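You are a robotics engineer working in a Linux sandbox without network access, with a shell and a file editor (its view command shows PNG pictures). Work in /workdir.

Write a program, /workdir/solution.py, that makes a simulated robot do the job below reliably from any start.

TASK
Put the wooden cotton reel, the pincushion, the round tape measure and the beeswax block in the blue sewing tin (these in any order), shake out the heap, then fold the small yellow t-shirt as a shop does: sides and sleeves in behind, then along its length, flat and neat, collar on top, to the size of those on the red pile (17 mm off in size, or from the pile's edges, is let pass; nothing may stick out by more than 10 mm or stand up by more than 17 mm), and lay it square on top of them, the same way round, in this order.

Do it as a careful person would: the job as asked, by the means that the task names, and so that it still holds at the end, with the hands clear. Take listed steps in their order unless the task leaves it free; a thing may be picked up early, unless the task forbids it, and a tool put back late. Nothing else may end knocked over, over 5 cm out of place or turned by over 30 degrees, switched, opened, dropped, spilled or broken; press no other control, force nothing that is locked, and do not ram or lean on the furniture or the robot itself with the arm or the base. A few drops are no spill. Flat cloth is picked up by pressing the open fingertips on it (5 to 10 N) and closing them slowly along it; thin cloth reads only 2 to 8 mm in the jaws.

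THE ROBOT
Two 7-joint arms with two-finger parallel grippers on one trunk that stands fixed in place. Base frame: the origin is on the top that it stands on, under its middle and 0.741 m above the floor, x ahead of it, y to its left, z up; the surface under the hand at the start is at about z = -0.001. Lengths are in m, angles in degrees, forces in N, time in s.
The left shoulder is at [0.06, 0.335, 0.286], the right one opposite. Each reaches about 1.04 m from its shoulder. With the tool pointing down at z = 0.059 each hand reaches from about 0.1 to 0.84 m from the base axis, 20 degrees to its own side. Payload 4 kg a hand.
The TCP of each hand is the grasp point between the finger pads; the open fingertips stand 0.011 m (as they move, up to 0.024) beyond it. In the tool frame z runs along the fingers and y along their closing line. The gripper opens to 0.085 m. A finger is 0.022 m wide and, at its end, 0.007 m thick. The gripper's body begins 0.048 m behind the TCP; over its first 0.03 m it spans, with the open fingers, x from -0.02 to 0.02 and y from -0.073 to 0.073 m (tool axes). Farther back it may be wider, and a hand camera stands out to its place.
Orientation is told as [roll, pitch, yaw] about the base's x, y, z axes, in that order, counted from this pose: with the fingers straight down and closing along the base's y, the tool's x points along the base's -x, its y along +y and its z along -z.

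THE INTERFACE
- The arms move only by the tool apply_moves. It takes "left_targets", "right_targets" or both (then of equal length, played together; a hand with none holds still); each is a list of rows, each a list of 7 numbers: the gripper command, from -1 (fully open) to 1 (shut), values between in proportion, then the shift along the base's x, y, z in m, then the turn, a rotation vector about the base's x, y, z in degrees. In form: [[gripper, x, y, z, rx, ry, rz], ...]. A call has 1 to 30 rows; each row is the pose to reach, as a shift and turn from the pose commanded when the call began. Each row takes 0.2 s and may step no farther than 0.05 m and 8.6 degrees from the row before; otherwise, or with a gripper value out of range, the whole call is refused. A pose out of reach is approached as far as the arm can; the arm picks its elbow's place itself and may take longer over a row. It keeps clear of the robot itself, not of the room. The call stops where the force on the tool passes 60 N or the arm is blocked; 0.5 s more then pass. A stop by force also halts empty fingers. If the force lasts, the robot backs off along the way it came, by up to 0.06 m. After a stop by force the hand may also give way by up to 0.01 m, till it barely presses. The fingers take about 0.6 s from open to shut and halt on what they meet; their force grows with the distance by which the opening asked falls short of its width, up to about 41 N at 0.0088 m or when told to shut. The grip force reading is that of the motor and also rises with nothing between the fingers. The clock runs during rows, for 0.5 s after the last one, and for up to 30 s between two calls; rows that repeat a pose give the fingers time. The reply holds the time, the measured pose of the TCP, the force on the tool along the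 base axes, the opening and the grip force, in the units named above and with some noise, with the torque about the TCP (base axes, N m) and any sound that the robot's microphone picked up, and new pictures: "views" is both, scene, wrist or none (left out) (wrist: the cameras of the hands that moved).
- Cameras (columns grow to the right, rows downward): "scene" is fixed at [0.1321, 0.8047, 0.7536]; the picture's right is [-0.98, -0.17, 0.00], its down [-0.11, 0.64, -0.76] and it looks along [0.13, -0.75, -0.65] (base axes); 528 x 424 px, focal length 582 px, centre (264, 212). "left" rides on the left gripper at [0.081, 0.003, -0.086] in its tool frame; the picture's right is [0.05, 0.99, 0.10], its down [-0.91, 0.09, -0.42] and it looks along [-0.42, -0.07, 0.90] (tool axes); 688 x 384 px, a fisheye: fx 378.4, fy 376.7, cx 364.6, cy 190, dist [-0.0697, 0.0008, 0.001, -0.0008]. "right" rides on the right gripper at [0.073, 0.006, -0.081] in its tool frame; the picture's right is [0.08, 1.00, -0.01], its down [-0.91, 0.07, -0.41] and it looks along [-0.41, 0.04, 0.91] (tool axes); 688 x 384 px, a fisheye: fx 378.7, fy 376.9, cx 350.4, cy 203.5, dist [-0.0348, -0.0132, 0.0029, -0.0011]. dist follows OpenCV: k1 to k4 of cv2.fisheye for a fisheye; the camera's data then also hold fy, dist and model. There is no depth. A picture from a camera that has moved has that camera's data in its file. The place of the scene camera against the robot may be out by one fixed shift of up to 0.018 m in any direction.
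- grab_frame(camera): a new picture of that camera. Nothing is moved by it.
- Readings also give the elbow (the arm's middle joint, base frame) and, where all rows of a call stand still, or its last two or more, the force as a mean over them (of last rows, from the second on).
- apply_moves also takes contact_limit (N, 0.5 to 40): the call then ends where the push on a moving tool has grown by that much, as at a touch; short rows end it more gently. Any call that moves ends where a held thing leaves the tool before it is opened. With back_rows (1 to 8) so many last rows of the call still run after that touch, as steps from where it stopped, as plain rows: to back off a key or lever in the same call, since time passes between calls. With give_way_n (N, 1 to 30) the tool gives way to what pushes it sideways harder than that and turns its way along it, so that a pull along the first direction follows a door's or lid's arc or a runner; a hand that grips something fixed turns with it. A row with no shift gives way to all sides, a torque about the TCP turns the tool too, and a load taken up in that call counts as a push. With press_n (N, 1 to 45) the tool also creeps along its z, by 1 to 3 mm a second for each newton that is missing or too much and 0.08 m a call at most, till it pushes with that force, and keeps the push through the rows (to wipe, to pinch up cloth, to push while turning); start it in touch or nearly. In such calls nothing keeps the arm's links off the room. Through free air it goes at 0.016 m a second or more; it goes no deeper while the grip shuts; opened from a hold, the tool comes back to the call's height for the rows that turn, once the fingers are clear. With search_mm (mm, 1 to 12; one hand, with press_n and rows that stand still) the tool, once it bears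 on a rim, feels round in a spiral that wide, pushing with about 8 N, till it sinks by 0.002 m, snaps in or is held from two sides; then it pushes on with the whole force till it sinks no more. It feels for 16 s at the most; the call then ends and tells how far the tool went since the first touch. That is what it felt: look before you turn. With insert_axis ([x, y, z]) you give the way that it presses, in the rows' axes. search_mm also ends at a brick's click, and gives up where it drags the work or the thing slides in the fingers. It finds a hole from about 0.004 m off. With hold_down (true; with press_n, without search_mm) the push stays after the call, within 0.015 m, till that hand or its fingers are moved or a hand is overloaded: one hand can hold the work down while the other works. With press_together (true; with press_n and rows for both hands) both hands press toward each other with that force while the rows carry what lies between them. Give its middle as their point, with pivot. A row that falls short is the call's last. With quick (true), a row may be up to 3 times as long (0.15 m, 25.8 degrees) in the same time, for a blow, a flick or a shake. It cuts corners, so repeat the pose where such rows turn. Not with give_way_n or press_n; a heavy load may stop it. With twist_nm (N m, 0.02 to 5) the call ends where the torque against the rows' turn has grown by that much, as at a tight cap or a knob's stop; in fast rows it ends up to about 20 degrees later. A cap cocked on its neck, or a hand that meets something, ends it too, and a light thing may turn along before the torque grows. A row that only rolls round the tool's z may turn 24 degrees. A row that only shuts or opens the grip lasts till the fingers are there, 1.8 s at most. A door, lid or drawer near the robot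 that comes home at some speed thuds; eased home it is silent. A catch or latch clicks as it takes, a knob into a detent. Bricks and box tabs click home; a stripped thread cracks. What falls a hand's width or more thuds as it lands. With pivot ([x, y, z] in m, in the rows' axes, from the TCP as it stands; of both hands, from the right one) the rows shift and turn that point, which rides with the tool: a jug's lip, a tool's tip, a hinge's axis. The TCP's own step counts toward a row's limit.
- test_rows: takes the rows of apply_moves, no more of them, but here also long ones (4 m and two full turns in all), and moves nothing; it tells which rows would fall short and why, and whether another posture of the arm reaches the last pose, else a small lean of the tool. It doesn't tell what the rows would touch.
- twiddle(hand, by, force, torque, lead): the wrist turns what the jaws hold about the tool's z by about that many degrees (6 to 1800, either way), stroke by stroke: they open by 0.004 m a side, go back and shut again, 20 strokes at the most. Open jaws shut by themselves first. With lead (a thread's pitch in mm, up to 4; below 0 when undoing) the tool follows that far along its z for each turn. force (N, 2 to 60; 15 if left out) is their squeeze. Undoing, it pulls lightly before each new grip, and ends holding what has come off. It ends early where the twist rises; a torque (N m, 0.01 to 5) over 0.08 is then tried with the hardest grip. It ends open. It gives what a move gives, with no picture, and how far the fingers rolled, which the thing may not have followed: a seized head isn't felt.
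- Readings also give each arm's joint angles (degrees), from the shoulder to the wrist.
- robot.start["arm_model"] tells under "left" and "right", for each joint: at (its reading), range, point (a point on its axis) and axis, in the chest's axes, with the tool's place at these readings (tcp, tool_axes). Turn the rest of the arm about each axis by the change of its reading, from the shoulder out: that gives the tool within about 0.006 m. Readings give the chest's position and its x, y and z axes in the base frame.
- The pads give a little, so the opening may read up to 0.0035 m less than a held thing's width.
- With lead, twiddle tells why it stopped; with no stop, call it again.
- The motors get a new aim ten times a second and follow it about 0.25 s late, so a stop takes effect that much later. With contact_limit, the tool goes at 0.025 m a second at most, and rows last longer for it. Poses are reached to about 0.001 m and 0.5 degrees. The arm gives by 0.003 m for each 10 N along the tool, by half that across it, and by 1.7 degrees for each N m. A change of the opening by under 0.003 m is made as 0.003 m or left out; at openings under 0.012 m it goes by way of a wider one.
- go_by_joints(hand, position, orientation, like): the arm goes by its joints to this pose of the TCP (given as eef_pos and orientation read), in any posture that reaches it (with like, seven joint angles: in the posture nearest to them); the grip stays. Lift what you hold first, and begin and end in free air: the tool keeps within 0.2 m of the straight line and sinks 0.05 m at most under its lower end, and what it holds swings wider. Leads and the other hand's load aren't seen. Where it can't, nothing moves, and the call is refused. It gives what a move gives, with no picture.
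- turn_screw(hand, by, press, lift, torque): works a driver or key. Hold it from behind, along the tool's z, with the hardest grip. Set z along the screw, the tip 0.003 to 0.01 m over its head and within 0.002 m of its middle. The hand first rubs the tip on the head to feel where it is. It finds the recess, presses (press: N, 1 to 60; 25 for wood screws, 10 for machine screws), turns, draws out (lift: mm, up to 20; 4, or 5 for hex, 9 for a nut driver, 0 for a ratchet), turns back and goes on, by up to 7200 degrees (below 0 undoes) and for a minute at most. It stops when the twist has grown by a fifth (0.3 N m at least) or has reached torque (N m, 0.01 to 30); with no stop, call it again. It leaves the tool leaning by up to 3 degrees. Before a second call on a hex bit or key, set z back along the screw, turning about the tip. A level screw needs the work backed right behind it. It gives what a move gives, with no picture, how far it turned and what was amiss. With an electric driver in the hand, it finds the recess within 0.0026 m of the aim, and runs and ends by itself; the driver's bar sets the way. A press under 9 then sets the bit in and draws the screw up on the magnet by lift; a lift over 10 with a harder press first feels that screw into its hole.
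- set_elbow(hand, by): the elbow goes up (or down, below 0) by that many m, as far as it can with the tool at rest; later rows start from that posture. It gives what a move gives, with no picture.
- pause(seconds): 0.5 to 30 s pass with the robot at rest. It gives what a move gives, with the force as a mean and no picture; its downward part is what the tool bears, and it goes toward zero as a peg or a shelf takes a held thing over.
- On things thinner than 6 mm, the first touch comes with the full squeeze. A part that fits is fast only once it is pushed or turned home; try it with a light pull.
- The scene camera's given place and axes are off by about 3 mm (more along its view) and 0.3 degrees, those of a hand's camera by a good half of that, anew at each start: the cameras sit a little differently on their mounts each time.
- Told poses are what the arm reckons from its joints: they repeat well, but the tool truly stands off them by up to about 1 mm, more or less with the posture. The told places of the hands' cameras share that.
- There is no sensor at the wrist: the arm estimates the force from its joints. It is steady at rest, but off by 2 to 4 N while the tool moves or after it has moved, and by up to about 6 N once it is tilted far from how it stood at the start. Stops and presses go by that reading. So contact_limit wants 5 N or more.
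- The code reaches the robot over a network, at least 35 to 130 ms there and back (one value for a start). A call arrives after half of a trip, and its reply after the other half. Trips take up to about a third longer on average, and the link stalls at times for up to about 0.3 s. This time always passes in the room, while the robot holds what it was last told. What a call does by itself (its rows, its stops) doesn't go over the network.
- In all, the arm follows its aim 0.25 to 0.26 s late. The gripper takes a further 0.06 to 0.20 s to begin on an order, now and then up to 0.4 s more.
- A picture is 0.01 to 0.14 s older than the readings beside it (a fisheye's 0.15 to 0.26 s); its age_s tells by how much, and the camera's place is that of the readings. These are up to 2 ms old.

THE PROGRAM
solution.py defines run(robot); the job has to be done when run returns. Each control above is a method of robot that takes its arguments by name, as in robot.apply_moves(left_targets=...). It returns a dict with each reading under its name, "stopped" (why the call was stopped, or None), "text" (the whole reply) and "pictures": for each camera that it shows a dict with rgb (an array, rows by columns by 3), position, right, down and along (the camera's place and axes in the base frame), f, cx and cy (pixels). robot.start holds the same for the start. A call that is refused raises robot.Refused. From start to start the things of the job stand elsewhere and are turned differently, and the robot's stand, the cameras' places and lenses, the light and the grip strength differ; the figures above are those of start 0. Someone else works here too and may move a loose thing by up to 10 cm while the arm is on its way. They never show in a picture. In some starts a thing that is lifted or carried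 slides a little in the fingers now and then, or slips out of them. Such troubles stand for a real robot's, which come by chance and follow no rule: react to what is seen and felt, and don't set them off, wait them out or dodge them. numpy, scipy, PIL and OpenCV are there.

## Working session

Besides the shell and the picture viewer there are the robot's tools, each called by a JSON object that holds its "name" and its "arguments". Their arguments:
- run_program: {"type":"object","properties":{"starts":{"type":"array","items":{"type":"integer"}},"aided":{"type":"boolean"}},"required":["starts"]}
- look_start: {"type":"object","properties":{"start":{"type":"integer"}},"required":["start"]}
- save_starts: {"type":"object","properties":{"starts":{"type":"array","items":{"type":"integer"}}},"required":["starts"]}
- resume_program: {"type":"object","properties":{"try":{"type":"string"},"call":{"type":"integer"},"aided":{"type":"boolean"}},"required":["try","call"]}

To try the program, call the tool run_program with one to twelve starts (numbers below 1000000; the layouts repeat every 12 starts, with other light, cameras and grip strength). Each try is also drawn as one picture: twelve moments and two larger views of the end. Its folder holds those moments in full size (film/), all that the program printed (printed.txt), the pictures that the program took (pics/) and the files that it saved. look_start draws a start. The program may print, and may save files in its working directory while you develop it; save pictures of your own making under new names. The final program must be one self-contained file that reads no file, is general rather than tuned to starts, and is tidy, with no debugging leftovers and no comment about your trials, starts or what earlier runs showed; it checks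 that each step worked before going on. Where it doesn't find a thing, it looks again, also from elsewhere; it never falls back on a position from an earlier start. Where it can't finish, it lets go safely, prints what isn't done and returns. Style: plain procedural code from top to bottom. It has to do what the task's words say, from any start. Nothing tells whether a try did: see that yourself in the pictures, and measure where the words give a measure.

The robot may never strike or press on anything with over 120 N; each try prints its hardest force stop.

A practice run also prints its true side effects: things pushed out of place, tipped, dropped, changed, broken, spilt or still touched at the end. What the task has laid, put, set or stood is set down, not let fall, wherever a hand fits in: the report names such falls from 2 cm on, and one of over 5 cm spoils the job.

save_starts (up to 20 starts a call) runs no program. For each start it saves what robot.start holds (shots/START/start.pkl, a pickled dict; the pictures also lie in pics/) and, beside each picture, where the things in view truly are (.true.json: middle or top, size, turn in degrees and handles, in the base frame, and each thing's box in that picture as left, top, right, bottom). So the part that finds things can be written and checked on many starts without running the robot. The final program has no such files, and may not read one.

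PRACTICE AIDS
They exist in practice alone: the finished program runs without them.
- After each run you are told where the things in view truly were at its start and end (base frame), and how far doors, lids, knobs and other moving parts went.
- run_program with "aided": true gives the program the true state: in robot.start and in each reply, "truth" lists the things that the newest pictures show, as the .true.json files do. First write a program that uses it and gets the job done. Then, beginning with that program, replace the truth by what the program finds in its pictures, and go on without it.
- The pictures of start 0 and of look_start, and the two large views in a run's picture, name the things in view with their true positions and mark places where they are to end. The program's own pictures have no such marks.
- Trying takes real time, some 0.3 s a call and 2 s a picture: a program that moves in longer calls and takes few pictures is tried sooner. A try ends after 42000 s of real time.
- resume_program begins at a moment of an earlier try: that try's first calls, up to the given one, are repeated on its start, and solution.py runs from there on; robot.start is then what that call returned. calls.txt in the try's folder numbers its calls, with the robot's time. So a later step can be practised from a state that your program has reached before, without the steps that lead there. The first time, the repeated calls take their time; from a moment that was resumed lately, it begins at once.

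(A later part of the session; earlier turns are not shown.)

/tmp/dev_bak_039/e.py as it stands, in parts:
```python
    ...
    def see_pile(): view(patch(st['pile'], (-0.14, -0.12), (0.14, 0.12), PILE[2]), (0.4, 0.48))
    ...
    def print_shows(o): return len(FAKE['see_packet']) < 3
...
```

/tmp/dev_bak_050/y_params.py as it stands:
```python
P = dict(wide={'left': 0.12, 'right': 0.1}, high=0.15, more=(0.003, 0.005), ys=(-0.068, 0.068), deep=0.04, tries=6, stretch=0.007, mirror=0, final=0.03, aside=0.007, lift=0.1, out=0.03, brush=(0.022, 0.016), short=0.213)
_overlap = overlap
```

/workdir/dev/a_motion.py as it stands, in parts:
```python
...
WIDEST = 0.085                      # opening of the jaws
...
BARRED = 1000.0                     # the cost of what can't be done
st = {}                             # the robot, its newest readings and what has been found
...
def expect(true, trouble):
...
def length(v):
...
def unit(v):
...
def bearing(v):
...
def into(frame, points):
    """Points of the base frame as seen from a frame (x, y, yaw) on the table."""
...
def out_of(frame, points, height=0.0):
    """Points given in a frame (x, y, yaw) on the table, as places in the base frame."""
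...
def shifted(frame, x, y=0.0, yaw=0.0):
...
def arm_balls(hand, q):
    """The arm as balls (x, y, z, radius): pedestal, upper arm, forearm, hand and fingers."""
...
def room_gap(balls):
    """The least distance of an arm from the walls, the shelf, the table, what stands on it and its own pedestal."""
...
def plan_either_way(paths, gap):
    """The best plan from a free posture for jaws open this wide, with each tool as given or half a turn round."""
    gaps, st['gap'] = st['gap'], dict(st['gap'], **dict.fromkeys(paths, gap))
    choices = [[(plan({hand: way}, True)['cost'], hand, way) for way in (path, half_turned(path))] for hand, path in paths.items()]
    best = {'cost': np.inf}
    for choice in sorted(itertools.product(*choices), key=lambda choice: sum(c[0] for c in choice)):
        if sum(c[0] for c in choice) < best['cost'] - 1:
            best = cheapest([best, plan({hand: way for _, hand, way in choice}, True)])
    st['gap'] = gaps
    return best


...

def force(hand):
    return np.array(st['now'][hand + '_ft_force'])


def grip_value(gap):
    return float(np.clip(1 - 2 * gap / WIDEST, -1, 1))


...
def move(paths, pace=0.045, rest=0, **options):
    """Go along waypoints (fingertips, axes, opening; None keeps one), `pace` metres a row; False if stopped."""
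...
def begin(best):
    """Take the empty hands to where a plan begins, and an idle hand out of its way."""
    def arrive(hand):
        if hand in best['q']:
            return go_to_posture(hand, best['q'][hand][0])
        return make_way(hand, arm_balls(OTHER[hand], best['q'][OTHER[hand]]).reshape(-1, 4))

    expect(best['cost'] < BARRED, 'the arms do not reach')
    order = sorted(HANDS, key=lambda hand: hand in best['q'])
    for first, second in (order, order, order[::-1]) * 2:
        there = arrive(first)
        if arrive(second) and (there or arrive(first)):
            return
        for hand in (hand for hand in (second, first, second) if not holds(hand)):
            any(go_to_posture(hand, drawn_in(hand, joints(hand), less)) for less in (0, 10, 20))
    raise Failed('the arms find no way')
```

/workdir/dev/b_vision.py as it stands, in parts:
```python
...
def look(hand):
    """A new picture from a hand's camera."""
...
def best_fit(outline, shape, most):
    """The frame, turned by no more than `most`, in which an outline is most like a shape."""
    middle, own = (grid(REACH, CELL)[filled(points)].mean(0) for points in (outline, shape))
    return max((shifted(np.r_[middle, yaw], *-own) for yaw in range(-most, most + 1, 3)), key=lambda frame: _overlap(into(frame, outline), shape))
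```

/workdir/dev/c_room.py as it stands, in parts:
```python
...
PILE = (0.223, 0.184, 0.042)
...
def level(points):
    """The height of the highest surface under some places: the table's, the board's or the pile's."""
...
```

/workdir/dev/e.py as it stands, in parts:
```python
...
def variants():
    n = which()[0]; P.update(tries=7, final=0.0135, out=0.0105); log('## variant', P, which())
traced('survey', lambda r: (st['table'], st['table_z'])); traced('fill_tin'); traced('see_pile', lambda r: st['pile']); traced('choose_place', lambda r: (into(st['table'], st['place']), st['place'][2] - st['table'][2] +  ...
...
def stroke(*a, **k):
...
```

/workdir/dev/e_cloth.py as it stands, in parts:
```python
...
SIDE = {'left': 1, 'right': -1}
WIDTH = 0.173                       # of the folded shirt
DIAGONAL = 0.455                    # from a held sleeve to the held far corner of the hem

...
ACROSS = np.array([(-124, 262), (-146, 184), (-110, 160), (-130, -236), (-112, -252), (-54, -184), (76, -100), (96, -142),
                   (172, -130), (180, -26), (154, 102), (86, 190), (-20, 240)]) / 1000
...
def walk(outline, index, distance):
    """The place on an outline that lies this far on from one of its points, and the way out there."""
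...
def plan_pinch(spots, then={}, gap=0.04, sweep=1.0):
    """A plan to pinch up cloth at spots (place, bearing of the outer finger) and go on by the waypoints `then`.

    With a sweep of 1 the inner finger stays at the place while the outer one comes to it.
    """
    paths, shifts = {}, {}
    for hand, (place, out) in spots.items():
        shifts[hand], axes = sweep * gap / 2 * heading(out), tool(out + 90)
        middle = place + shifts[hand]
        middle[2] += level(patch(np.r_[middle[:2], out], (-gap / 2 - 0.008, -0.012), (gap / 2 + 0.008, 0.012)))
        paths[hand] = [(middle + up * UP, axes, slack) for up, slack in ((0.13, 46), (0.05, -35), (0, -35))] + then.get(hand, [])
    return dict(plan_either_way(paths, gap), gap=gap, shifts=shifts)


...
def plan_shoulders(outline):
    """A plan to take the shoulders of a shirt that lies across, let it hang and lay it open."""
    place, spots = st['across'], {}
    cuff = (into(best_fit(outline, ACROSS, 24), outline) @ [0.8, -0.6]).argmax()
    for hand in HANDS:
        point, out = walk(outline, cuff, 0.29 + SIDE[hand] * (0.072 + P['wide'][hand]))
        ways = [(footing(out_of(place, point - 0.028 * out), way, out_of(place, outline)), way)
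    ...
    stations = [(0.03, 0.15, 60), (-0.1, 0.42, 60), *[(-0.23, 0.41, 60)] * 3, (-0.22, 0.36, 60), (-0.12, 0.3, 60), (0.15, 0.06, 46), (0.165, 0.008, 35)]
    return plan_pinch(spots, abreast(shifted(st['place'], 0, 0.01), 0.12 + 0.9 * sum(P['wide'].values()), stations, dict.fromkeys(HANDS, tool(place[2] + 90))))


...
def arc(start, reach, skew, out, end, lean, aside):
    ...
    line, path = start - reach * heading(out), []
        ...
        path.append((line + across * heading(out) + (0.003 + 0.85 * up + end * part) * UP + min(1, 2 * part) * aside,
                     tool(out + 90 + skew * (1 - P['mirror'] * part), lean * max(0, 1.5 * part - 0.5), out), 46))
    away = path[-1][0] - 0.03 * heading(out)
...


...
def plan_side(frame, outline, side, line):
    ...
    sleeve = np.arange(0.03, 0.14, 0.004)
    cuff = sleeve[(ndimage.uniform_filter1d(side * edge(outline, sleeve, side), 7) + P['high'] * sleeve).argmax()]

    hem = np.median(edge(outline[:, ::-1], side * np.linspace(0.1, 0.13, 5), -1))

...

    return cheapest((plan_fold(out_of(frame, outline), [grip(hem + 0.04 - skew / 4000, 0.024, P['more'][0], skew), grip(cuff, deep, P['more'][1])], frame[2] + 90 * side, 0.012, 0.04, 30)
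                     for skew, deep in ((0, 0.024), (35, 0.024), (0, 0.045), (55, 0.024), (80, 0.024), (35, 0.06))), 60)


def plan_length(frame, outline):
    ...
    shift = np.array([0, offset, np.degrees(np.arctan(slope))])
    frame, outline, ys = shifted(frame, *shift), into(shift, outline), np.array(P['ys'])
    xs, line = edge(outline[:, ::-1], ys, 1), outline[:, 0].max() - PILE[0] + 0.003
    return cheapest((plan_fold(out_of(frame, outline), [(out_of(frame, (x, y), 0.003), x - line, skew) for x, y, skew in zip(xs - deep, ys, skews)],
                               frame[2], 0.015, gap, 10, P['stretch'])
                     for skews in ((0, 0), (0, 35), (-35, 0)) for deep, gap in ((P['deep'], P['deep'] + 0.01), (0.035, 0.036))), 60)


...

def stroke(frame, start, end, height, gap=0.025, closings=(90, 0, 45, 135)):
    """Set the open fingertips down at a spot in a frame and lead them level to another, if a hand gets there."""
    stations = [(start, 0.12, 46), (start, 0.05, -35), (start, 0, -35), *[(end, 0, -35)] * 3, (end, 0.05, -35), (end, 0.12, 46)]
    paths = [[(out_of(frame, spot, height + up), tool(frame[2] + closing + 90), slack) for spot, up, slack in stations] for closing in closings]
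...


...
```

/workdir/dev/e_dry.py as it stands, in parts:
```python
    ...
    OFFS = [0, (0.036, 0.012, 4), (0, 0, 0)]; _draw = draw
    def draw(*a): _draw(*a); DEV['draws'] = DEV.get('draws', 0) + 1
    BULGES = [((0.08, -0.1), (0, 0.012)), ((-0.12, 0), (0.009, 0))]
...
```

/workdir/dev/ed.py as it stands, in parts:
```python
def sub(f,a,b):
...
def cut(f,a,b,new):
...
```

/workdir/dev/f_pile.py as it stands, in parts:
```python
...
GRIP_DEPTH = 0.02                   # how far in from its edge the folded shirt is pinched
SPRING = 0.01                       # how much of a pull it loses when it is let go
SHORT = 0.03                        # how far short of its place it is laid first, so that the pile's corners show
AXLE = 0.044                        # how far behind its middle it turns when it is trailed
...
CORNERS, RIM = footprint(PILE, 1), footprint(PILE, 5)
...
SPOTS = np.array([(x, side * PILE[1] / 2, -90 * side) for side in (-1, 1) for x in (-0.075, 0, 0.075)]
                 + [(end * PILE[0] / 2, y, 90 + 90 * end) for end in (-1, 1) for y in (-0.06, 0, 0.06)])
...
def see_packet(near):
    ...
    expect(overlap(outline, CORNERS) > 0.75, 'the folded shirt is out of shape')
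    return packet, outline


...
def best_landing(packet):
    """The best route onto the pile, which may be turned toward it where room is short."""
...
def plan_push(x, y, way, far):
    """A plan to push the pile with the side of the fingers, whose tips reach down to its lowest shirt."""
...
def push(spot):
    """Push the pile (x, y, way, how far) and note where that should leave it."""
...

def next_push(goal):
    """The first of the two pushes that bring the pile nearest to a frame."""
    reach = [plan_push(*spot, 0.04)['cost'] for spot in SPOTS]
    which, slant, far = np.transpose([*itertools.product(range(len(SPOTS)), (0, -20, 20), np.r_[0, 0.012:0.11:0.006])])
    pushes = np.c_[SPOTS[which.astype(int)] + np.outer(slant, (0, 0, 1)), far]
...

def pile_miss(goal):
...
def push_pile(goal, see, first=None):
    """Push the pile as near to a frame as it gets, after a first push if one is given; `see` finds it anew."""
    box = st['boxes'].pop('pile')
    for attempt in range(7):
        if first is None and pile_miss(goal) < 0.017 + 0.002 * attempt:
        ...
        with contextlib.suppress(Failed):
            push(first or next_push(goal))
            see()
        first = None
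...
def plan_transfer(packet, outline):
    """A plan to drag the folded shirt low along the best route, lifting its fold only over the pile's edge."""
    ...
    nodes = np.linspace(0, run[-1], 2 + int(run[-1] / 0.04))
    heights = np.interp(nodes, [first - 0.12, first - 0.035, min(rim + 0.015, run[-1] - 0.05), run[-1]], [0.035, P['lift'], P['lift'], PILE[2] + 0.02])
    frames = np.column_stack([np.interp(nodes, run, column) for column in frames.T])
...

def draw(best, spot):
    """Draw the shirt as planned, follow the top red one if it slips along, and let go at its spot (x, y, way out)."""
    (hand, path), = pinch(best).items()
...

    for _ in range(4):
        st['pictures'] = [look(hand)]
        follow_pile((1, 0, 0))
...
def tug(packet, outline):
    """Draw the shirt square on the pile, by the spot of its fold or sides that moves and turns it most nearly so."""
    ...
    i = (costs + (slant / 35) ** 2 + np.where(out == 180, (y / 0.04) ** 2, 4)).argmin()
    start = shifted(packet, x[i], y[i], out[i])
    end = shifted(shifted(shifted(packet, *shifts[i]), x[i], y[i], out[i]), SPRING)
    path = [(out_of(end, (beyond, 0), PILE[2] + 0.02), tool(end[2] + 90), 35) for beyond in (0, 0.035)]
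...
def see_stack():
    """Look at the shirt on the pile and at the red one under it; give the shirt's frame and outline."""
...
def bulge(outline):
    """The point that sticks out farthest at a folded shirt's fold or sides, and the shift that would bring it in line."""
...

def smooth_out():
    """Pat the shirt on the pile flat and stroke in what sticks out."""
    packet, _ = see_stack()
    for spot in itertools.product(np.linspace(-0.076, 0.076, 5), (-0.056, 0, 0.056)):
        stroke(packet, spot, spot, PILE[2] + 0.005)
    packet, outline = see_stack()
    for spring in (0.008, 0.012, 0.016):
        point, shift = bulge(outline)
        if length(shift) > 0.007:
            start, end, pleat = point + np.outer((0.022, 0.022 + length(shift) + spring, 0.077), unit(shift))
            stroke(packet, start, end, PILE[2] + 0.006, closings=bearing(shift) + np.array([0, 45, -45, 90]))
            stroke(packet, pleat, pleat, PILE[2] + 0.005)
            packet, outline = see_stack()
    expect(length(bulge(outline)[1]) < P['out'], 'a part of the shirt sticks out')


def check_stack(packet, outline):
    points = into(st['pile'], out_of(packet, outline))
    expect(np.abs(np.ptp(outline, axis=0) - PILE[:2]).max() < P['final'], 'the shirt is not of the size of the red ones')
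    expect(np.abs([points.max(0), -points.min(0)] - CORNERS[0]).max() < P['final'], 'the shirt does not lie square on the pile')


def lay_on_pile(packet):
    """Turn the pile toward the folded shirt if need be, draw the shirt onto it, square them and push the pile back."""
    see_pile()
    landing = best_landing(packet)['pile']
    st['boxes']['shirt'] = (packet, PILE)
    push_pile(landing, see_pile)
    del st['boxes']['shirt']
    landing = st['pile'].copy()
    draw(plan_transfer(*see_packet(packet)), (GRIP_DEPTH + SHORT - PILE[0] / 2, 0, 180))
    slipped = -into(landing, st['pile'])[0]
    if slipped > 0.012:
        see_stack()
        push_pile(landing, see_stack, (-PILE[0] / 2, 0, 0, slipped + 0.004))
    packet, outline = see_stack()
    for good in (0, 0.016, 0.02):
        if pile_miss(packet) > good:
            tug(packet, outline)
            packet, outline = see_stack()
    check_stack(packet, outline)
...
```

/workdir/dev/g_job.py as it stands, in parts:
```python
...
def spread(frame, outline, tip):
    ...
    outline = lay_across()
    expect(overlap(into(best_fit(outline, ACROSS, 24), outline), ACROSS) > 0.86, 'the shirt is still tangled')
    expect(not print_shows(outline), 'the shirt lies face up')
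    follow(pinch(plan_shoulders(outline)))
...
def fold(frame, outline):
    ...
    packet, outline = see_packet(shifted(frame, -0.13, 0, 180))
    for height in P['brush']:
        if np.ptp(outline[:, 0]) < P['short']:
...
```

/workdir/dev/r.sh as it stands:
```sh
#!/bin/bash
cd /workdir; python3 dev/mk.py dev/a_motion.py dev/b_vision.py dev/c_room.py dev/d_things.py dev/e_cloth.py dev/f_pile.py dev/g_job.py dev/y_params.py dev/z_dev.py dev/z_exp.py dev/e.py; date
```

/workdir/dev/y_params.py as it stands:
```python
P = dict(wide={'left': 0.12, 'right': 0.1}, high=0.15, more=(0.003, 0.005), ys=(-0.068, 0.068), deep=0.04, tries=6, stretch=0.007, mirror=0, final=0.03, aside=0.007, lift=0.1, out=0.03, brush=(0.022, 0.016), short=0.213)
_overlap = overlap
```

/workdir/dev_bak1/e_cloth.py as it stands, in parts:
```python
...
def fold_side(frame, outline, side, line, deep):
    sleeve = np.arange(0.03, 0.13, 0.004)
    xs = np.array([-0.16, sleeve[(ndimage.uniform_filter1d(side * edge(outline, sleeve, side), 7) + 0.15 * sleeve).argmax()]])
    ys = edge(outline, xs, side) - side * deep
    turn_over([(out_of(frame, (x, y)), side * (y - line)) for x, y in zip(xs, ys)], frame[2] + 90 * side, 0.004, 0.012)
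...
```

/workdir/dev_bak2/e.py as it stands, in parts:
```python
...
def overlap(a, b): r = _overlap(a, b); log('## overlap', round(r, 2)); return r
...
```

View /workdir/pics/a.png

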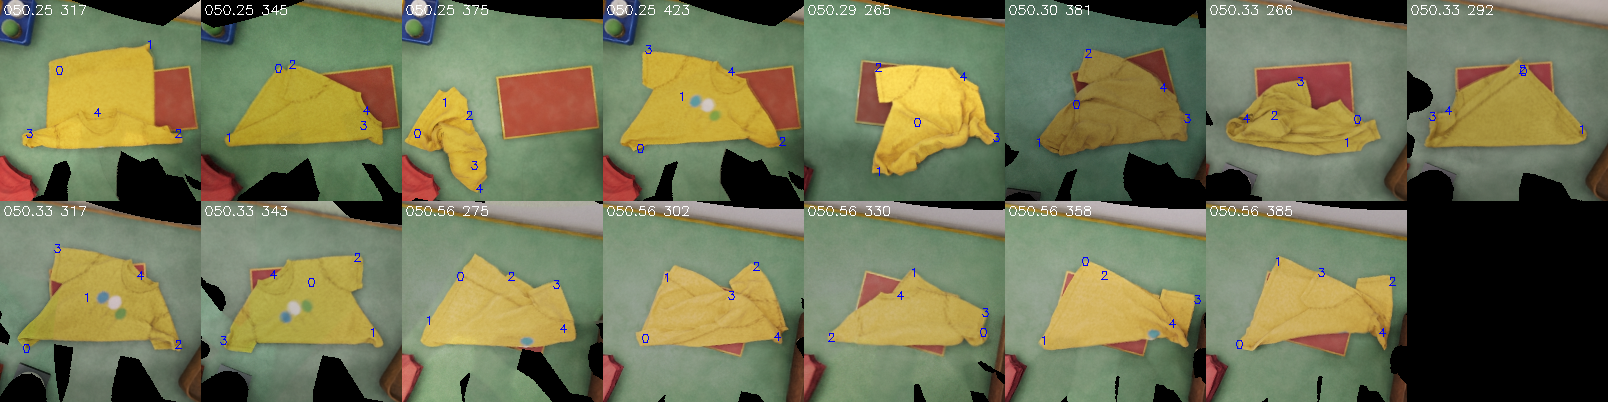

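```bash
cd /workdir; cat dev/c_room.py dev/d_things.py; cat dev/ed.py dev/fake.py
```

```text
# ---------------------------------------------------------------- finding things

BOARD = (0.29, 0.19, 0.011)         # sizes: length, width, height
TIN, TIN_FLOOR, TIN_FULL = (0.17, 0.14, 0.035), 0.004, 0.046
PILE = (0.223, 0.184, 0.042)
BASKET = (0.3, 0.23, 0.085)
SIZES = {'pincushion': (0.048, 0.048, 0.04), 'tape measure': (0.05, 0.05, 0.018),
         'reel': (0.032, 0.032, 0.042), 'beeswax': (0.045, 0.028, 0.02)}

# How each thing looks from above: length, width, corner radius and height of its outline, and its colour.
LOOKS = {'board': (0.285, 0.185, 0, 0.011, not_table),
         'tin': (0.167, 0.137, 0.012, 0.033, blueness), 'pile': (0.206, 0.178, 0.012, 0.038, redness),
         'basket': (0.296, 0.226, 0.025, 0.075, not_table), 'pincushion': (0.048, 0.048, 0.024, 0.024, greenness),
         'tape measure': (0.05, 0.05, 0.025, 0.018, whiteness), 'reel': (0.032, 0.032, 0.016, 0.042, creaminess),
         'beeswax': (0.045, 0.028, 0.002, 0.02, creaminess)}
SURE = 0.72                         # the least score of a match that is believed


def level(points):
    """The height of the highest surface under some places: the table's, the board's or the pile's."""
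    return max(size[2] * float(np.min(beside(st[name], size, points)) < 0) for name, size in (('board', BOARD), ('pile', PILE)))


def free_room(points, but=None):
    """How far places on the table lie from its edges, the robot's feet and what stands on it."""
    along, out = np.moveaxis(into(st['table'], points), -1, 0)
    gaps = [along, out, TABLE[0] - along, TABLE[1] - out, length(points[..., :2]) - 0.05]
    gaps += [length(points[..., :2] - shoulder(hand)[:2]) - 0.055 for hand in HANDS]
    return np.min(gaps + [beside(*box, points) for name, box in st['boxes'].items() if name != but], 0)


def edge_directions(image, faint):
    """Cosine and sine of twice the direction of the edges in a map, fading where they are faint."""
    x, y = np.gradient(image, axis=(0, 1))
    return np.dstack([(x * x - y * y).sum(2), 2 * (x * y).sum(2)]) / ((x * x + y * y).sum(2, keepdims=True) + faint ** 2)


def template(name, yaw, cell):
    long, wide, corner, _, _ = LOOKS[name]
    out = (beside(np.array([0, 0, yaw]), (long - 2 * corner, wide - 2 * corner), grid(np.hypot(long, wide) / 2 + 2 * cell, cell)) - corner) / cell
    rim, inside, round_it = np.exp(-2 * out ** 2), out < 0, (out > 0) & (out < 0.1 * wide / cell)
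    return np.dstack([edge_directions(out[..., None], 0.1) * rim[..., None] / rim.sum(),
                      0.6 * inside / inside.sum() - 0.4 * round_it / round_it.sum()]).astype(np.float32)


def find(pictures, name, near, reach, base=0.0, but=()):
    """The best match for a thing within reach of a place and outside some boxes: its frame and how good it is."""
    long, wide, corner, height, colour = LOOKS[name]
    frame, cell = np.r_[near[:2], 0], max(long / 24, 0.002)
    yaws = np.arange(0, 180, 5.0) if 2 * corner < long else np.zeros(1)
    while True:
        half = np.hypot(long, wide) / 2 + 2 * cell
        points, total, weights = out_of(frame, grid(half + reach, cell), base + height), 0, 1e-4
        for picture in pictures:
            layers = np.dstack([np.log(picture['rgb'] + 40.0), np.clip(colour(picture), 0, 1)])
            values, weight = sample(picture, cv2.GaussianBlur(layers, (0, 0), np.clip(350 * cell, 1, 5)), points)
            weight = cv2.erode(weight, disc(1))[..., None]
            total, weights = total + weight * np.dstack([edge_directions(values[..., :3], 0.03 + 6 * min(cell, 0.01)), values[..., 3]]), weights + weight
        total[beside(shifted(st['table'], TABLE[0] / 2, TABLE[1] / 2), TABLE, points) > 0.02] = 0
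        for box in but:
            total[beside(*box, points) < 0] = 0
        scores = np.array([cv2.matchTemplate((total / weights).astype(np.float32), template(name, yaw, cell), cv2.TM_CCORR) for yaw in yaws])
        k, *spot = np.unravel_index(scores.argmax(), scores.shape)
        frame = np.r_[out_of(frame, (np.array(spot) - (len(scores[k]) - 1) / 2) * cell)[:2], frame[2] + yaws[k]]
        if cell < max(0.0011, long / 160):
            return frame, scores.max()
        reach, cell = 1.5 * cell, cell / 2.6
        yaws = np.degrees(2 * cell / long) * np.arange(-4, 5) if len(yaws) > 1 else yaws


def find_table(pictures):
    """The table's frame, in the corner of the two walls, from the edges of its green top."""
    rims = [np.zeros((0, 2))]
    for picture in pictures:
        red, green, blue = colours(picture)
        top = cv2.morphologyEx(((green > 1.13 * red) & (green > 1.08 * blue) & (green > 40)).astype(np.uint8), cv2.MORPH_OPEN, disc(2))
        contours, _ = cv2.findContours(top, cv2.RETR_EXTERNAL, cv2.CHAIN_APPROX_NONE)
        rims += [on_level(picture, contour[:, 0], 0)[:, :2] for contour in contours if cv2.contourArea(contour) > 3000]
    rim = np.vstack(rims)
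    if len(rim) < 300:
        raise Failed('the table is not to be seen')
    angles = np.arange(-45, 45, 0.25)
    ahead = rim @ heading(angles)[:, :2].T
    at_wall = np.abs(ahead - np.percentile(ahead, 98, axis=0)) < 0.006
    best = at_wall.sum(0).argmax()
    left = heading(angles[best] + 90)
    right_wall = min(np.percentile(rim @ left[:2], 0.5) - 0.008, shoulder('right') @ left - 0.1)
    corner = (np.median(ahead[at_wall[:, best], best]) + 0.008) * heading(angles[best]) + right_wall * left
    st['table'] = np.r_[corner[:2], angles[best] + 90]


def find_furnishings(pictures):
    """Find the board with the tin, the pile and the baskets; False if one of them is in doubt."""
    middle = out_of(st['table'], np.array(TABLE) / 2)
    st['tin'], tin = find(pictures, 'tin', middle, 0.7, BOARD[2])
    st['board'], board = find(pictures, 'board', st['tin'], 0.15)
    st['pile'], pile = find(pictures, 'pile', middle, 0.7, but=[(st['board'], BOARD)])
    st['boxes'], scores = {'pile': (st['pile'], PILE)}, [tin, board, pile]
    for name in ('one basket', 'other basket'):
        frame, score = find(pictures, 'basket', middle, 0.7, but=[(st['board'], BOARD), *st['boxes'].values()])
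        st['boxes'][name] = (frame, BASKET)
        scores.append(score)
    return min(scores) > SURE


def feel_table():
    """Find the table's height by resting the fingertips on a bare place."""
    spots = patch(st['table'], (0.2, 0.14), (1.25, 0.38))
    off_board = beside(st['board'], BOARD, spots)
    spots = spots[np.argsort(lack(np.minimum(free_room(spots), off_board), 0.07, 0.03) + off_board)[:4]]
    best = cheapest([plan({hand: [(spot + up * UP, upright(hand), slack) for up, slack in ((0.15, 25), (0.07, 8), (0, 0))]}, True)
                     for spot in spots for hand in HANDS])
    begin(best)
    (hand, (above, _, (spot, axes))), = best['path'].items()
    move({hand: [(spot + 0.016 * UP, axes, 0.02)]})
    for _ in range(8):
        before = pose(hand)[0][2]
        command('apply_moves', **{hand + '_targets': [[grip_value(0.02), 0, 0, 0, 0, 0, 0]] * 12}, press_n=7)
        if before - pose(hand)[0][2] < 0.002:
            st['table_z'] = pose(hand)[0][2]
            mind_lamp(st['table_z'])
            return move({hand: [above]})
    raise Failed('the table is not to be felt')


def survey():
    start = st['robot'].start
    pictures = [dict(start['pictures'][hand], hidden=robot_in(start['pictures'][hand], hand)) for hand in HANDS]
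    find_table(pictures)
    mind_lamp(st['table_z'] - 0.007)
    for parts in (2, 4):
        for low, high in itertools.pairwise(np.linspace(0.05, TABLE[0] - 0.05, parts + 1)):
            points = patch(st['table'], (low, 0.1), (high, 0.68), 0.04)
            pictures += view(points, heights=(0.45, 0.55, 0.62), most=2, enough=0.88)
            find_table(pictures)
        if find_furnishings(pictures):
            return feel_table()
    raise Failed('the tin, the pile or a basket is not to be seen')


# ---------------------------------------------------------------- the tin and the small things

SLOTS = {'pincushion': (-0.031, 0.031), 'tape measure': (-0.03, -0.031), 'reel': (0.037, 0.033), 'beeswax': (0.037, -0.03)}


def in_tin(frame):
    return beside(st['tin'], TIN, frame) < -0.01


def locate(pictures, name, near, reach, but=()):
    """The frame of a thing that stands on the table, on the board or in the tin; None if it is not seen."""
    frame, score = find(pictures, name, near, reach, level(near), but)
    frame, score = find(pictures, name, frame, 0.012, level(frame) + (TIN_FLOOR if name != 'tin' and in_tin(frame) else 0), but)
    return frame if score > SURE else None


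def place_tin(pictures, near, reach):
    """Note where the pictures show the tin; False if they don't."""
    frame = locate(pictures, 'tin', near, reach)
    if frame is not None:
        st['tin'] = np.r_[frame[:2], st['tin'][2] + wrap(frame[2] - st['tin'][2], 180)]
    return frame is not None


def see_tin(near):
    """Look at the tin, searching more widely if need be, and give the pictures."""
    for reach, heights in ((0.14, (0.36, 0.42)), (0.3, (0.45, 0.55)), (0.6, (0.55, 0.62))):
        pictures = view(patch(near, (-reach, -0.8 * reach), (reach, 0.8 * reach), 0.02), heights, enough=0.9)
        if place_tin(pictures, near, reach + 0.06):
            return pictures
    raise Failed('the tin is not to be seen')


def see_things():
    """Find the board, the tin and the four small things anew."""
    pictures, st['things'] = see_tin(st['board']), {}
    frame, score = find(pictures, 'board', st['board'], 0.11)
    if score > SURE:
        st['board'] = frame
    for reach in (0.24, 0.3, 0.5):
        for name in (name for name in reversed(SIZES) if name not in st['things']):
            frame = locate(pictures, name, st['board'], reach, [(frame, SIZES[other]) for other, frame in st['things'].items()])
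            if frame is not None:
                st['things'][name] = frame
        if len(st['things']) == len(SIZES):
            return
        pictures = view(patch(st['board'], (-reach, -reach), (reach, reach), 0.02), (0.45, 0.55), most=3)
    raise Failed('not to be seen: ' + ', '.join(name for name in SIZES if name not in st['things']))


def finger_room(name, closing, gap):
    """How near the open fingers come to the tin and to the other things."""
    fingers = out_of(np.r_[st['things'][name][:2], closing], [(x * (gap / 2 + 0.006), y) for x in (-1, 1) for y in (-0.007, 0.007)])
    gaps = [beside(st['tin'], TIN, fingers) - 0.003]
    gaps += [length(fingers[:, :2] - frame[:2]) - SIZES[other][0] / 2 for other, frame in st['things'].items() if other != name]
    return np.min(gaps) - 0.007


def plan_lift(start, end, closings, lift, lean=0):
    """A plan to go down to one place and over to another, with the closing line's bearing at each."""
    first, second = (tool(closing + 90, lean, closing + 90) for closing in closings)
    top = max(start[2], end[2]) + lift
    path = [(start + 0.145 * UP, first, 16), (start + 0.06 * UP, first, 8), (start, first, 0), (np.r_[start[:2], top], first, 0),
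            (np.r_[end[:2], top], second, 0), (end, second, 0)]
    return dearer(cheapest(plan_either_way({hand: path}, st['gap'][hand]) for hand in HANDS), abs(lean))


def take_over(best, gap, least):
    """Grip, carry and set down as planned, unless the jaws hold less than `least`."""
    begin(best)
    (hand, path), = best['path'].items()
    if move({hand: [(*path[1], gap)]}) and move({hand: [path[2]]}, contact_limit=10):
        move({hand: [(None, None, 0.0)]})
        if jaw(hand) > least and move({hand: path[3:-1]}, pace=0.02) and jaw(hand) > least:
            move({hand: path[-1:]}, contact_limit=8)
    move({hand: [(None, None, gap)]})
    carry({hand: [(pose(hand)[0] + up * UP, pose(hand)[1], slack) for up, slack in ((0.06, 8), (0.14, 25))]})


def choose_grip(name, misses):
    """The closing line's bearing and the opening that leave the fingers most room; another one after each miss."""
    yaw, (long, wide, _) = st['things'][name][2], SIZES[name]
    grips = [(yaw + 90, wide + 0.014), (yaw, long + 0.012)]
    if long == wide:
        grips = [(st['tin'][2] + angle, wide + 0.014) for angle in sorted(range(-75, 91, 15), key=abs)]
    return sorted(grips, key=lambda grip: -min(finger_room(name, *grip), 0.008))[misses % len(grips)]


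def plan_into_tin(name, closing):
    frame, high = st['things'][name], SIZES[name][2]
    slots = out_of(st['tin'], np.array([(1, 1), (1, -1), (-1, 1), (-1, -1)]) * SLOTS[name], level(st['tin']) + TIN_FLOOR)
    slot = max(slots, key=lambda slot: min([0.055] + [length(slot[:2] - other[:2]) for other in st['things'].values() if in_tin(other)]))
    above = (0.002 if high < 0.03 else 0.006) * UP
    return plan_lift(at(frame, level(frame)) + above, slot + above, (closing, closing + wrap(st['tin'][2] - closing, 180)), 0.048)


def put_in_tin(name, closing, gap):
    """Go above a thing, see whether it is still there, and carry it to a free quarter of the tin."""
    best = plan_into_tin(name, closing)
    begin(best)
    frame = locate([look(*best['path'])], name, st['things'][name], 0.012)
    if frame is not None:
        st['things'][name] = frame
        take_over(plan_into_tin(name, closing), gap, 0.01)


def fill_tin():
    tried = []
    for _ in range(16):
        see_things()
        outside = [name for name in SIZES if not in_tin(st['things'][name])]
        if not outside:
            return
        name = min(outside, key=tried.count)
        put_in_tin(name, *choose_grip(name, tried.count(name)))
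        tried.append(name)
    raise Failed('not in the tin: ' + ', '.join(outside))


def plan_tin(start, goal):
    """A plan to carry the tin by one of its short walls."""
    walls = [[out_of(frame, (end * (TIN[0] / 2 + 0.001), 0), level(frame) + 0.011) for frame in (start, goal)] for end in (1, -1)]
    return cheapest((cheapest(plan_lift(*wall, (start[2], goal[2]), 0.018, lean) for wall in walls) for lean in (0, 18, -18)), 30)


def move_tin(goal):
    st['boxes'].pop('tin', None)
    for _ in range(5):
        best = plan_tin(st['tin'], goal)
        begin(best)
        if place_tin([look(*best['path'])], st['tin'], 0.015):
            take_over(plan_tin(st['tin'], goal), 0.024, -1)
            see_tin(min(st['tin'], goal, key=lambda frame: length(into(frame, pose(*best['path'])[0]))))
        else:
            see_tin(st['tin'])
        if length(st['tin'][:2] - goal[:2]) < 0.015 and abs(st['tin'][2] - goal[2]) < 10:
            st['boxes']['tin'] = (st['tin'], (*TIN[:2], level(st['tin']) + TIN_FULL))
            return
    raise Failed('the tin does not get to its place')
def sub(f,a,b):
    f='/workdir/dev/'+f+'.py'; s=open(f).read(); assert a in s,(f,a); open(f,'w').write(s.replace(a,b))
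def cut(f,a,b,new):
    f='/workdir/dev/'+f+'.py'; s=open(f).read(); i=s.index(a); j=s.index(b,i) if b else len(s); open(f,'w').write(s[:i]+new+s[j:])
"""kinematic dry run: fake.py start [run folder with shots.pkl for the truth]"""
import sys,pickle,os,json,numpy as np
from scipy.spatial.transform import Rotation
G={'DRY':True}
exec(compile(open('/workdir/solution.py').read(),'/workdir/solution.py','exec'),G)
class Robot:
    class Refused(Exception): pass
    def __init__(s,n,reading=None,truth=None):
        s.start=pickle.load(open(f'/workdir/shots/{n}/start.pkl','rb'))
        if reading: s.start.update(reading)
        s.r=dict(s.start); s.truth=truth or json.load(open(f'/workdir/shots/{n}/pics/000_scene.true.json'))['things']
    def out(s,h,q,dt=0):
        p,R,_,_=G['kinematics'](h,q); p=p-G['TIP']*R[:,2]; s.r=dict(s.r); s.r.update({h+'_eef_pos':p.round(4).tolist(),h+'_orientation':Rotation.from_matrix(R@G['tool'](180).T).as_euler('xyz',degrees=True).tolist(),h+'_joint angles':list(q),'text':'','t':round(s.r['t']+dt,1)}); return s.r
    def go_by_joints(s,hand,position,orientation,like): return s.out(hand,np.array(like),4)
    def apply_moves(s,**kw):
        for h in G['HANDS']:
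            if h+'_targets' in kw:
                q=np.array(s.r[h+'_joint angles']); p,R,_,_=G['kinematics'](h,q); p=p-G['TIP']*R[:,2]; n=len(kw[h+'_targets']); assert n<=30
                last=np.zeros(7); k=3 if kw.get('quick') else 1
                for row in kw[h+'_targets']:
                    assert np.linalg.norm(np.array(row[1:4])-last[1:4])<=0.05*k; last=np.array(row)
                    A=Rotation.from_rotvec(row[4:],degrees=True).as_matrix()@R; q=G['settle'](h,q,p+row[1:4]+G['TIP']*A[:,2],A)[0]
                s.out(h,q); s.r[h+'_finger_gap']=round(max(0.003,(1-row[0])/2*0.085),4)
        s.r['t']=round(s.r['t']+0.2*n+0.7,1)
        return s.r
    def pause(s,seconds): return s.r
    def grab_frame(s,camera): return dict(pictures=s.start['pictures'],truth=s.truth)
if __name__=='__main__':
    reading=truth=None
    if len(sys.argv)>2:
        sh=pickle.load(open(f'/workdir/runs/{sys.argv[2]}/shots.pkl','rb'))[int(sys.argv[3])]; reading,truth=sh['reading'],sh['truth']
    D='/tmp/dry'+sys.argv[1]; os.makedirs(D,exist_ok=True); os.chdir(D); open('out.txt','w').close()
    G['DRY']=True
    G['run'](Robot(int(sys.argv[1]),reading,truth)); print(open('out.txt').read().splitlines()[-2][:150])
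```

```bash
cd /workdir; cp -r dev /tmp/dev_bak_051pre; python3 - <<'E'
exec(open('dev/ed.py').read())
# jaws as planned before the way there
sub('a_motion',"""    st['gap'] = gaps
    return best
""","""    st['gap'] = gaps
    return dict(best, gap=gap)
""")
sub('a_motion',"""    expect(best['cost'] < BARRED, 'the arms do not reach')
""","""    expect(best['cost'] < BARRED, 'the arms do not reach')
    wide = [hand for hand in best['q'] if st['gap'][hand] > best.get('gap', WIDEST) and room_gap(arm_balls(hand, best['q'][hand][0])) < 0.03]
    if wide:
        move({hand: [(None, None, best['gap'])] for hand in wide})
""")
cut('a_motion',"def force(hand):","def grip_value","")
sub('e_cloth',"return dict(plan_either_way(paths, gap), gap=gap, shifts=shifts)","return dict(plan_either_way(paths, gap), shifts=shifts)")
sub('c_room',"PILE = (0.223, 0.184, 0.042)","PILE = (0.22, 0.182, 0.042)")
sub('e_cloth',"WIDTH = 0.173                       # of the folded shirt\n","WIDTH, LENGTH = 0.17, 0.21          # between the creases of the sides, and from the shoulders to the last crease\n")
sub('e_cloth',"outline[:, 0].max() - PILE[0] + 0.003","outline[:, 0].max() - LENGTH")
# constants for P
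sub('e_cloth',"walk(outline, cuff, 0.29 + SIDE[hand] * (0.072 + P['wide'][hand]))","walk(outline, cuff, 0.3 + SIDE[hand] * 0.182)")
sub('e_cloth',"0.12 + 0.9 * sum(P['wide'].values())","0.318")
sub('e_cloth',"skew * (1 - P['mirror'] * part)","skew")
sub('e_cloth',"P['high'] * sleeve).argmax()]\n\n","0.15 * sleeve).argmax()]\n")
sub('e_cloth',"P['more'][0]","0.003"); sub('e_cloth',"P['more'][1]","0.005")
sub('e_cloth',"np.array(P['ys'])","np.array([-0.068, 0.068])")
sub('e_cloth',"P['stretch']","0.007"); sub('e_cloth',"(P['deep'], P['deep'] + 0.01)","(0.04, 0.05)")
sub('f_pile',"P['lift'], P['lift']","0.1, 0.1")
sub('e_cloth',"def stroke(frame, start, end, height, gap=0.025, closings=(90, 0, 45, 135)):","def stroke(frame, start, end, height, gap=0.025, closings=(90, 0, 45, 135), rise=0.0):")
sub('e_cloth',"and lead them level to another","and lead them to another")
sub('e_cloth',"*[(end, 0, -35)] * 3","*[(end, rise, -35)] * 3")
# likeness and the loose side
sub('b_vision',"key=lambda frame: _overlap(into(frame, outline), shape))\n","""key=lambda frame: _overlap(into(frame, outline), shape))


def likeness(outline, shape):
    return overlap(into(best_fit(outline, shape, 24), outline), shape)
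""")
sub('g_job',"""    expect(overlap(into(best_fit(outline, ACROSS, 24), outline), ACROSS) > 0.86, 'the shirt is still tangled')
""","""    plain, mirrored = likeness(outline, ACROSS), likeness(outline, ACROSS * [1, -1])
    st['loose'] -= 45 if max(plain, mirrored) < 0.73 else 80 * (mirrored > plain and print_shows(outline))
    expect(plain > 0.86, 'the shirt is still tangled')
""")
cut('g_job',"    for height in P['brush']:","    return packet\n","""    for height, short in ((0.02, P['short']), (0.014, 0.21)):
        if np.ptp(outline[:, 0]) < short:
            stroke(packet, (0.015, 0), (0.125, 0), height + level(out_of(packet, (0.06, 0))), 0.06, (90, 55, 125), rise=0.008)
            packet, outline = see_packet(packet)
""")
# pile
sub('f_pile',"SPRING = 0.01                       # how much of a pull it loses when it is let go\n","")
sub('f_pile',"""def draw(best, spot):
    \"\"\"Draw the shirt as planned, follow the top red one if it slips along, and let go at its spot (x, y, way out).\"\"\"""",
"""def draw(best, spot, looks=0):
    \"\"\"Draw the shirt as planned and let go at a spot (x, y, way out) of the top red one; with looks, follow that as it slips.\"\"\"""")
sub('f_pile',"    for _ in range(4):\n        st['pictures'] = [look(hand)]","    for _ in range(looks):\n        st['pictures'] = [look(hand)]")
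sub('f_pile',"""    start = shifted(packet, x[i], y[i], out[i])
    end = shifted(shifted(shifted(packet, *shifts[i]), x[i], y[i], out[i]), SPRING)""","""    start, stretch = shifted(packet, x[i], y[i], out[i]), 0.004 + 0.25 * min(far[i], 0.04)
    end = shifted(shifted(shifted(packet, *shifts[i]), x[i], y[i], out[i]), stretch)""")
cut('f_pile',"def smooth_out():",None,'''def smooth_out():
    """Pat the shirt on the pile flat and stroke in what sticks out; give its frame and outline."""
    packet, _ = see_packet(st['pile'])
    for spot in itertools.product(np.linspace(-0.076, 0.076, 5), (-0.056, 0, 0.056)):
        stroke(packet, spot, spot, PILE[2] + 0.005)
    packet, outline = see_packet(st['pile'])
    for spring in (0.008, 0.012, 0.016):
        point, shift = bulge(outline)
        if length(shift) > 0.007:
            start, end, pleat = point + np.outer((0.022, 0.022 + length(shift) + spring, 0.077), unit(shift))
            stroke(packet, start, end, PILE[2] + 0.006, closings=bearing(shift) + np.array([0, 45, -45, 90]))
            stroke(packet, pleat, pleat, PILE[2] + 0.005)
            packet, outline = see_packet(st['pile'])
    expect(length(bulge(outline)[1]) < 0.0105, 'a part of the shirt sticks out')
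    return packet, outline


def off_edges(packet, outline):
    """How far the shirt's edges lie from those of the pile, at the most."""
    points = into(st['pile'], out_of(packet, outline))
    return np.abs([points.max(0), -points.min(0)] - CORNERS[0]).max()


def check_stack(packet, outline, allowed):
    expect(np.abs(np.ptp(outline, axis=0) - PILE[:2]).max() < allowed, 'the shirt is not of the size of the red ones')
    expect(off_edges(packet, outline) < allowed + 0.001, 'the shirt does not lie square on the pile')


def lay_on_pile(packet):
    """Turn the pile toward the folded shirt if need be, draw the shirt onto it, square them and push the pile back."""
    see_pile()
    landing = best_landing(packet)['pile']
    st['boxes']['shirt'] = (packet, PILE)
    push_pile(landing, see_pile)
    del st['boxes']['shirt']
    landing = st['pile'].copy()
    draw(plan_transfer(*see_packet(packet)), (GRIP_DEPTH + SHORT - PILE[0] / 2, 0, 180), looks=4)
    slipped = -into(landing, st['pile'])[0]
    if slipped > 0.012:
        see_stack()
        push_pile(landing, see_stack, (-PILE[0] / 2, 0, 0, slipped + 0.004))
    packet, outline = see_stack()
    for good in (0, 0.0105, 0.012, 0.013):
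        if off_edges(packet, outline) > good and pile_miss(packet) > good:
            tug(packet, outline)
            packet, outline = see_packet(st['pile'])
    check_stack(packet, outline, 0.02)
    under = (*into(packet, st['pile']), st['pile'][2] - packet[2])
    push_pile(st['home'], lambda: np.copyto(st['pile'], shifted(see_packet(st['pile'])[0], *under)))
    check_stack(*smooth_out(), P['final'])
''')
sub('e_main',"P.update(tries=7, final=0.0135, out=0.0105)","P.update(tries=6, final=0.0125, short=0.3 if n % 2 else 0.214)")
open('dev/y_params.py','w').write("P = dict(tries=6, final=0.03, short=0.213)\n_overlap = overlap\n")
E
cp dev/e_main.py dev/e.py; grep -n "P\[" dev/[a-g]_*.py | grep -v "e_dry\|e_main\|e_lamp"; ls shots
```

```text
dev/f_pile.py:225:    P['tug'] = (x[i], y[i], out[i], slant[i], far[i])
dev/f_pile.py:294:    check_stack(*smooth_out(), P['final'])
dev/g_job.py:136:    for height, short in ((0.02, P['short']), (0.014, 0.21)):
dev/g_job.py:191:             ('folding the shirt onto the pile', put_shirt_away, P['tries'])]
0
1
10
103
104
107
11
115
116
119
12
128
140
16
19
2
20
23
24
28
3
31
32
35
4
43
44
47
5
55
56
59
6
67
68
7
71
79
8
80
83
9
91
92
95
```

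```bash
cd /workdir; python3 - <<'E'
exec(open('dev/ed.py').read())
sub('a_motion',"""    wide = [hand for hand in best['q'] if st['gap'][hand] > best.get('gap', WIDEST) and room_gap(arm_balls(hand, best['q'][hand][0])) < 0.03]
    if wide:
        move({hand: [(None, None, best['gap'])] for hand in wide})
""","""    if any(st['gap'][hand] > best.get('gap', WIDEST) + 0.004 for hand in best['q']):
        move({hand: [(None, None, best['gap'])] for hand in best['q']})
""")
sub('f_pile','''def next_push(goal):
    """The first of the two pushes that bring the pile nearest to a frame."""
    reach = [plan_push(*spot, 0.04)['cost'] for spot in SPOTS]
''','''def next_push(goal, failed):
    """The first of the two pushes that bring the pile nearest to a frame, at another spot than the failed ones."""
    reach = [plan_push(*spot, 0.04)['cost'] + BARRED * sum(all(spot[:2] == other[:2]) for other in failed) for spot in SPOTS]
''')
sub('f_pile',"    box = st['boxes'].pop('pile')\n","    box, failed = st['boxes'].pop('pile'), []\n")
sub('f_pile',"""            push(first or next_push(goal))
""","""            failed.append(first or next_push(goal, failed))
            push(failed[-1])
            failed.clear()
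""")
sub('e_dry',"def draw(*a): _draw(*a);","def draw(*a, **k): _draw(*a, **k);")
E
time dev/b.sh 0 1 2 3 4 5 6 7 8 9 10 11
```

```text
0:  t 562.7 
1:  t 665.5 
2:  t 576.2 
3:  t 687.9 
4:  t 608.3 
5:  t 566.0 
6:  t 597.8 
7:  t 730.3 
8:  t 602.8 
9:  t 595.6 
10:  t 548.3 
11:  t 762.5 
real	6m24.964s
user	10m50.369s
sys	0m29.059s
```

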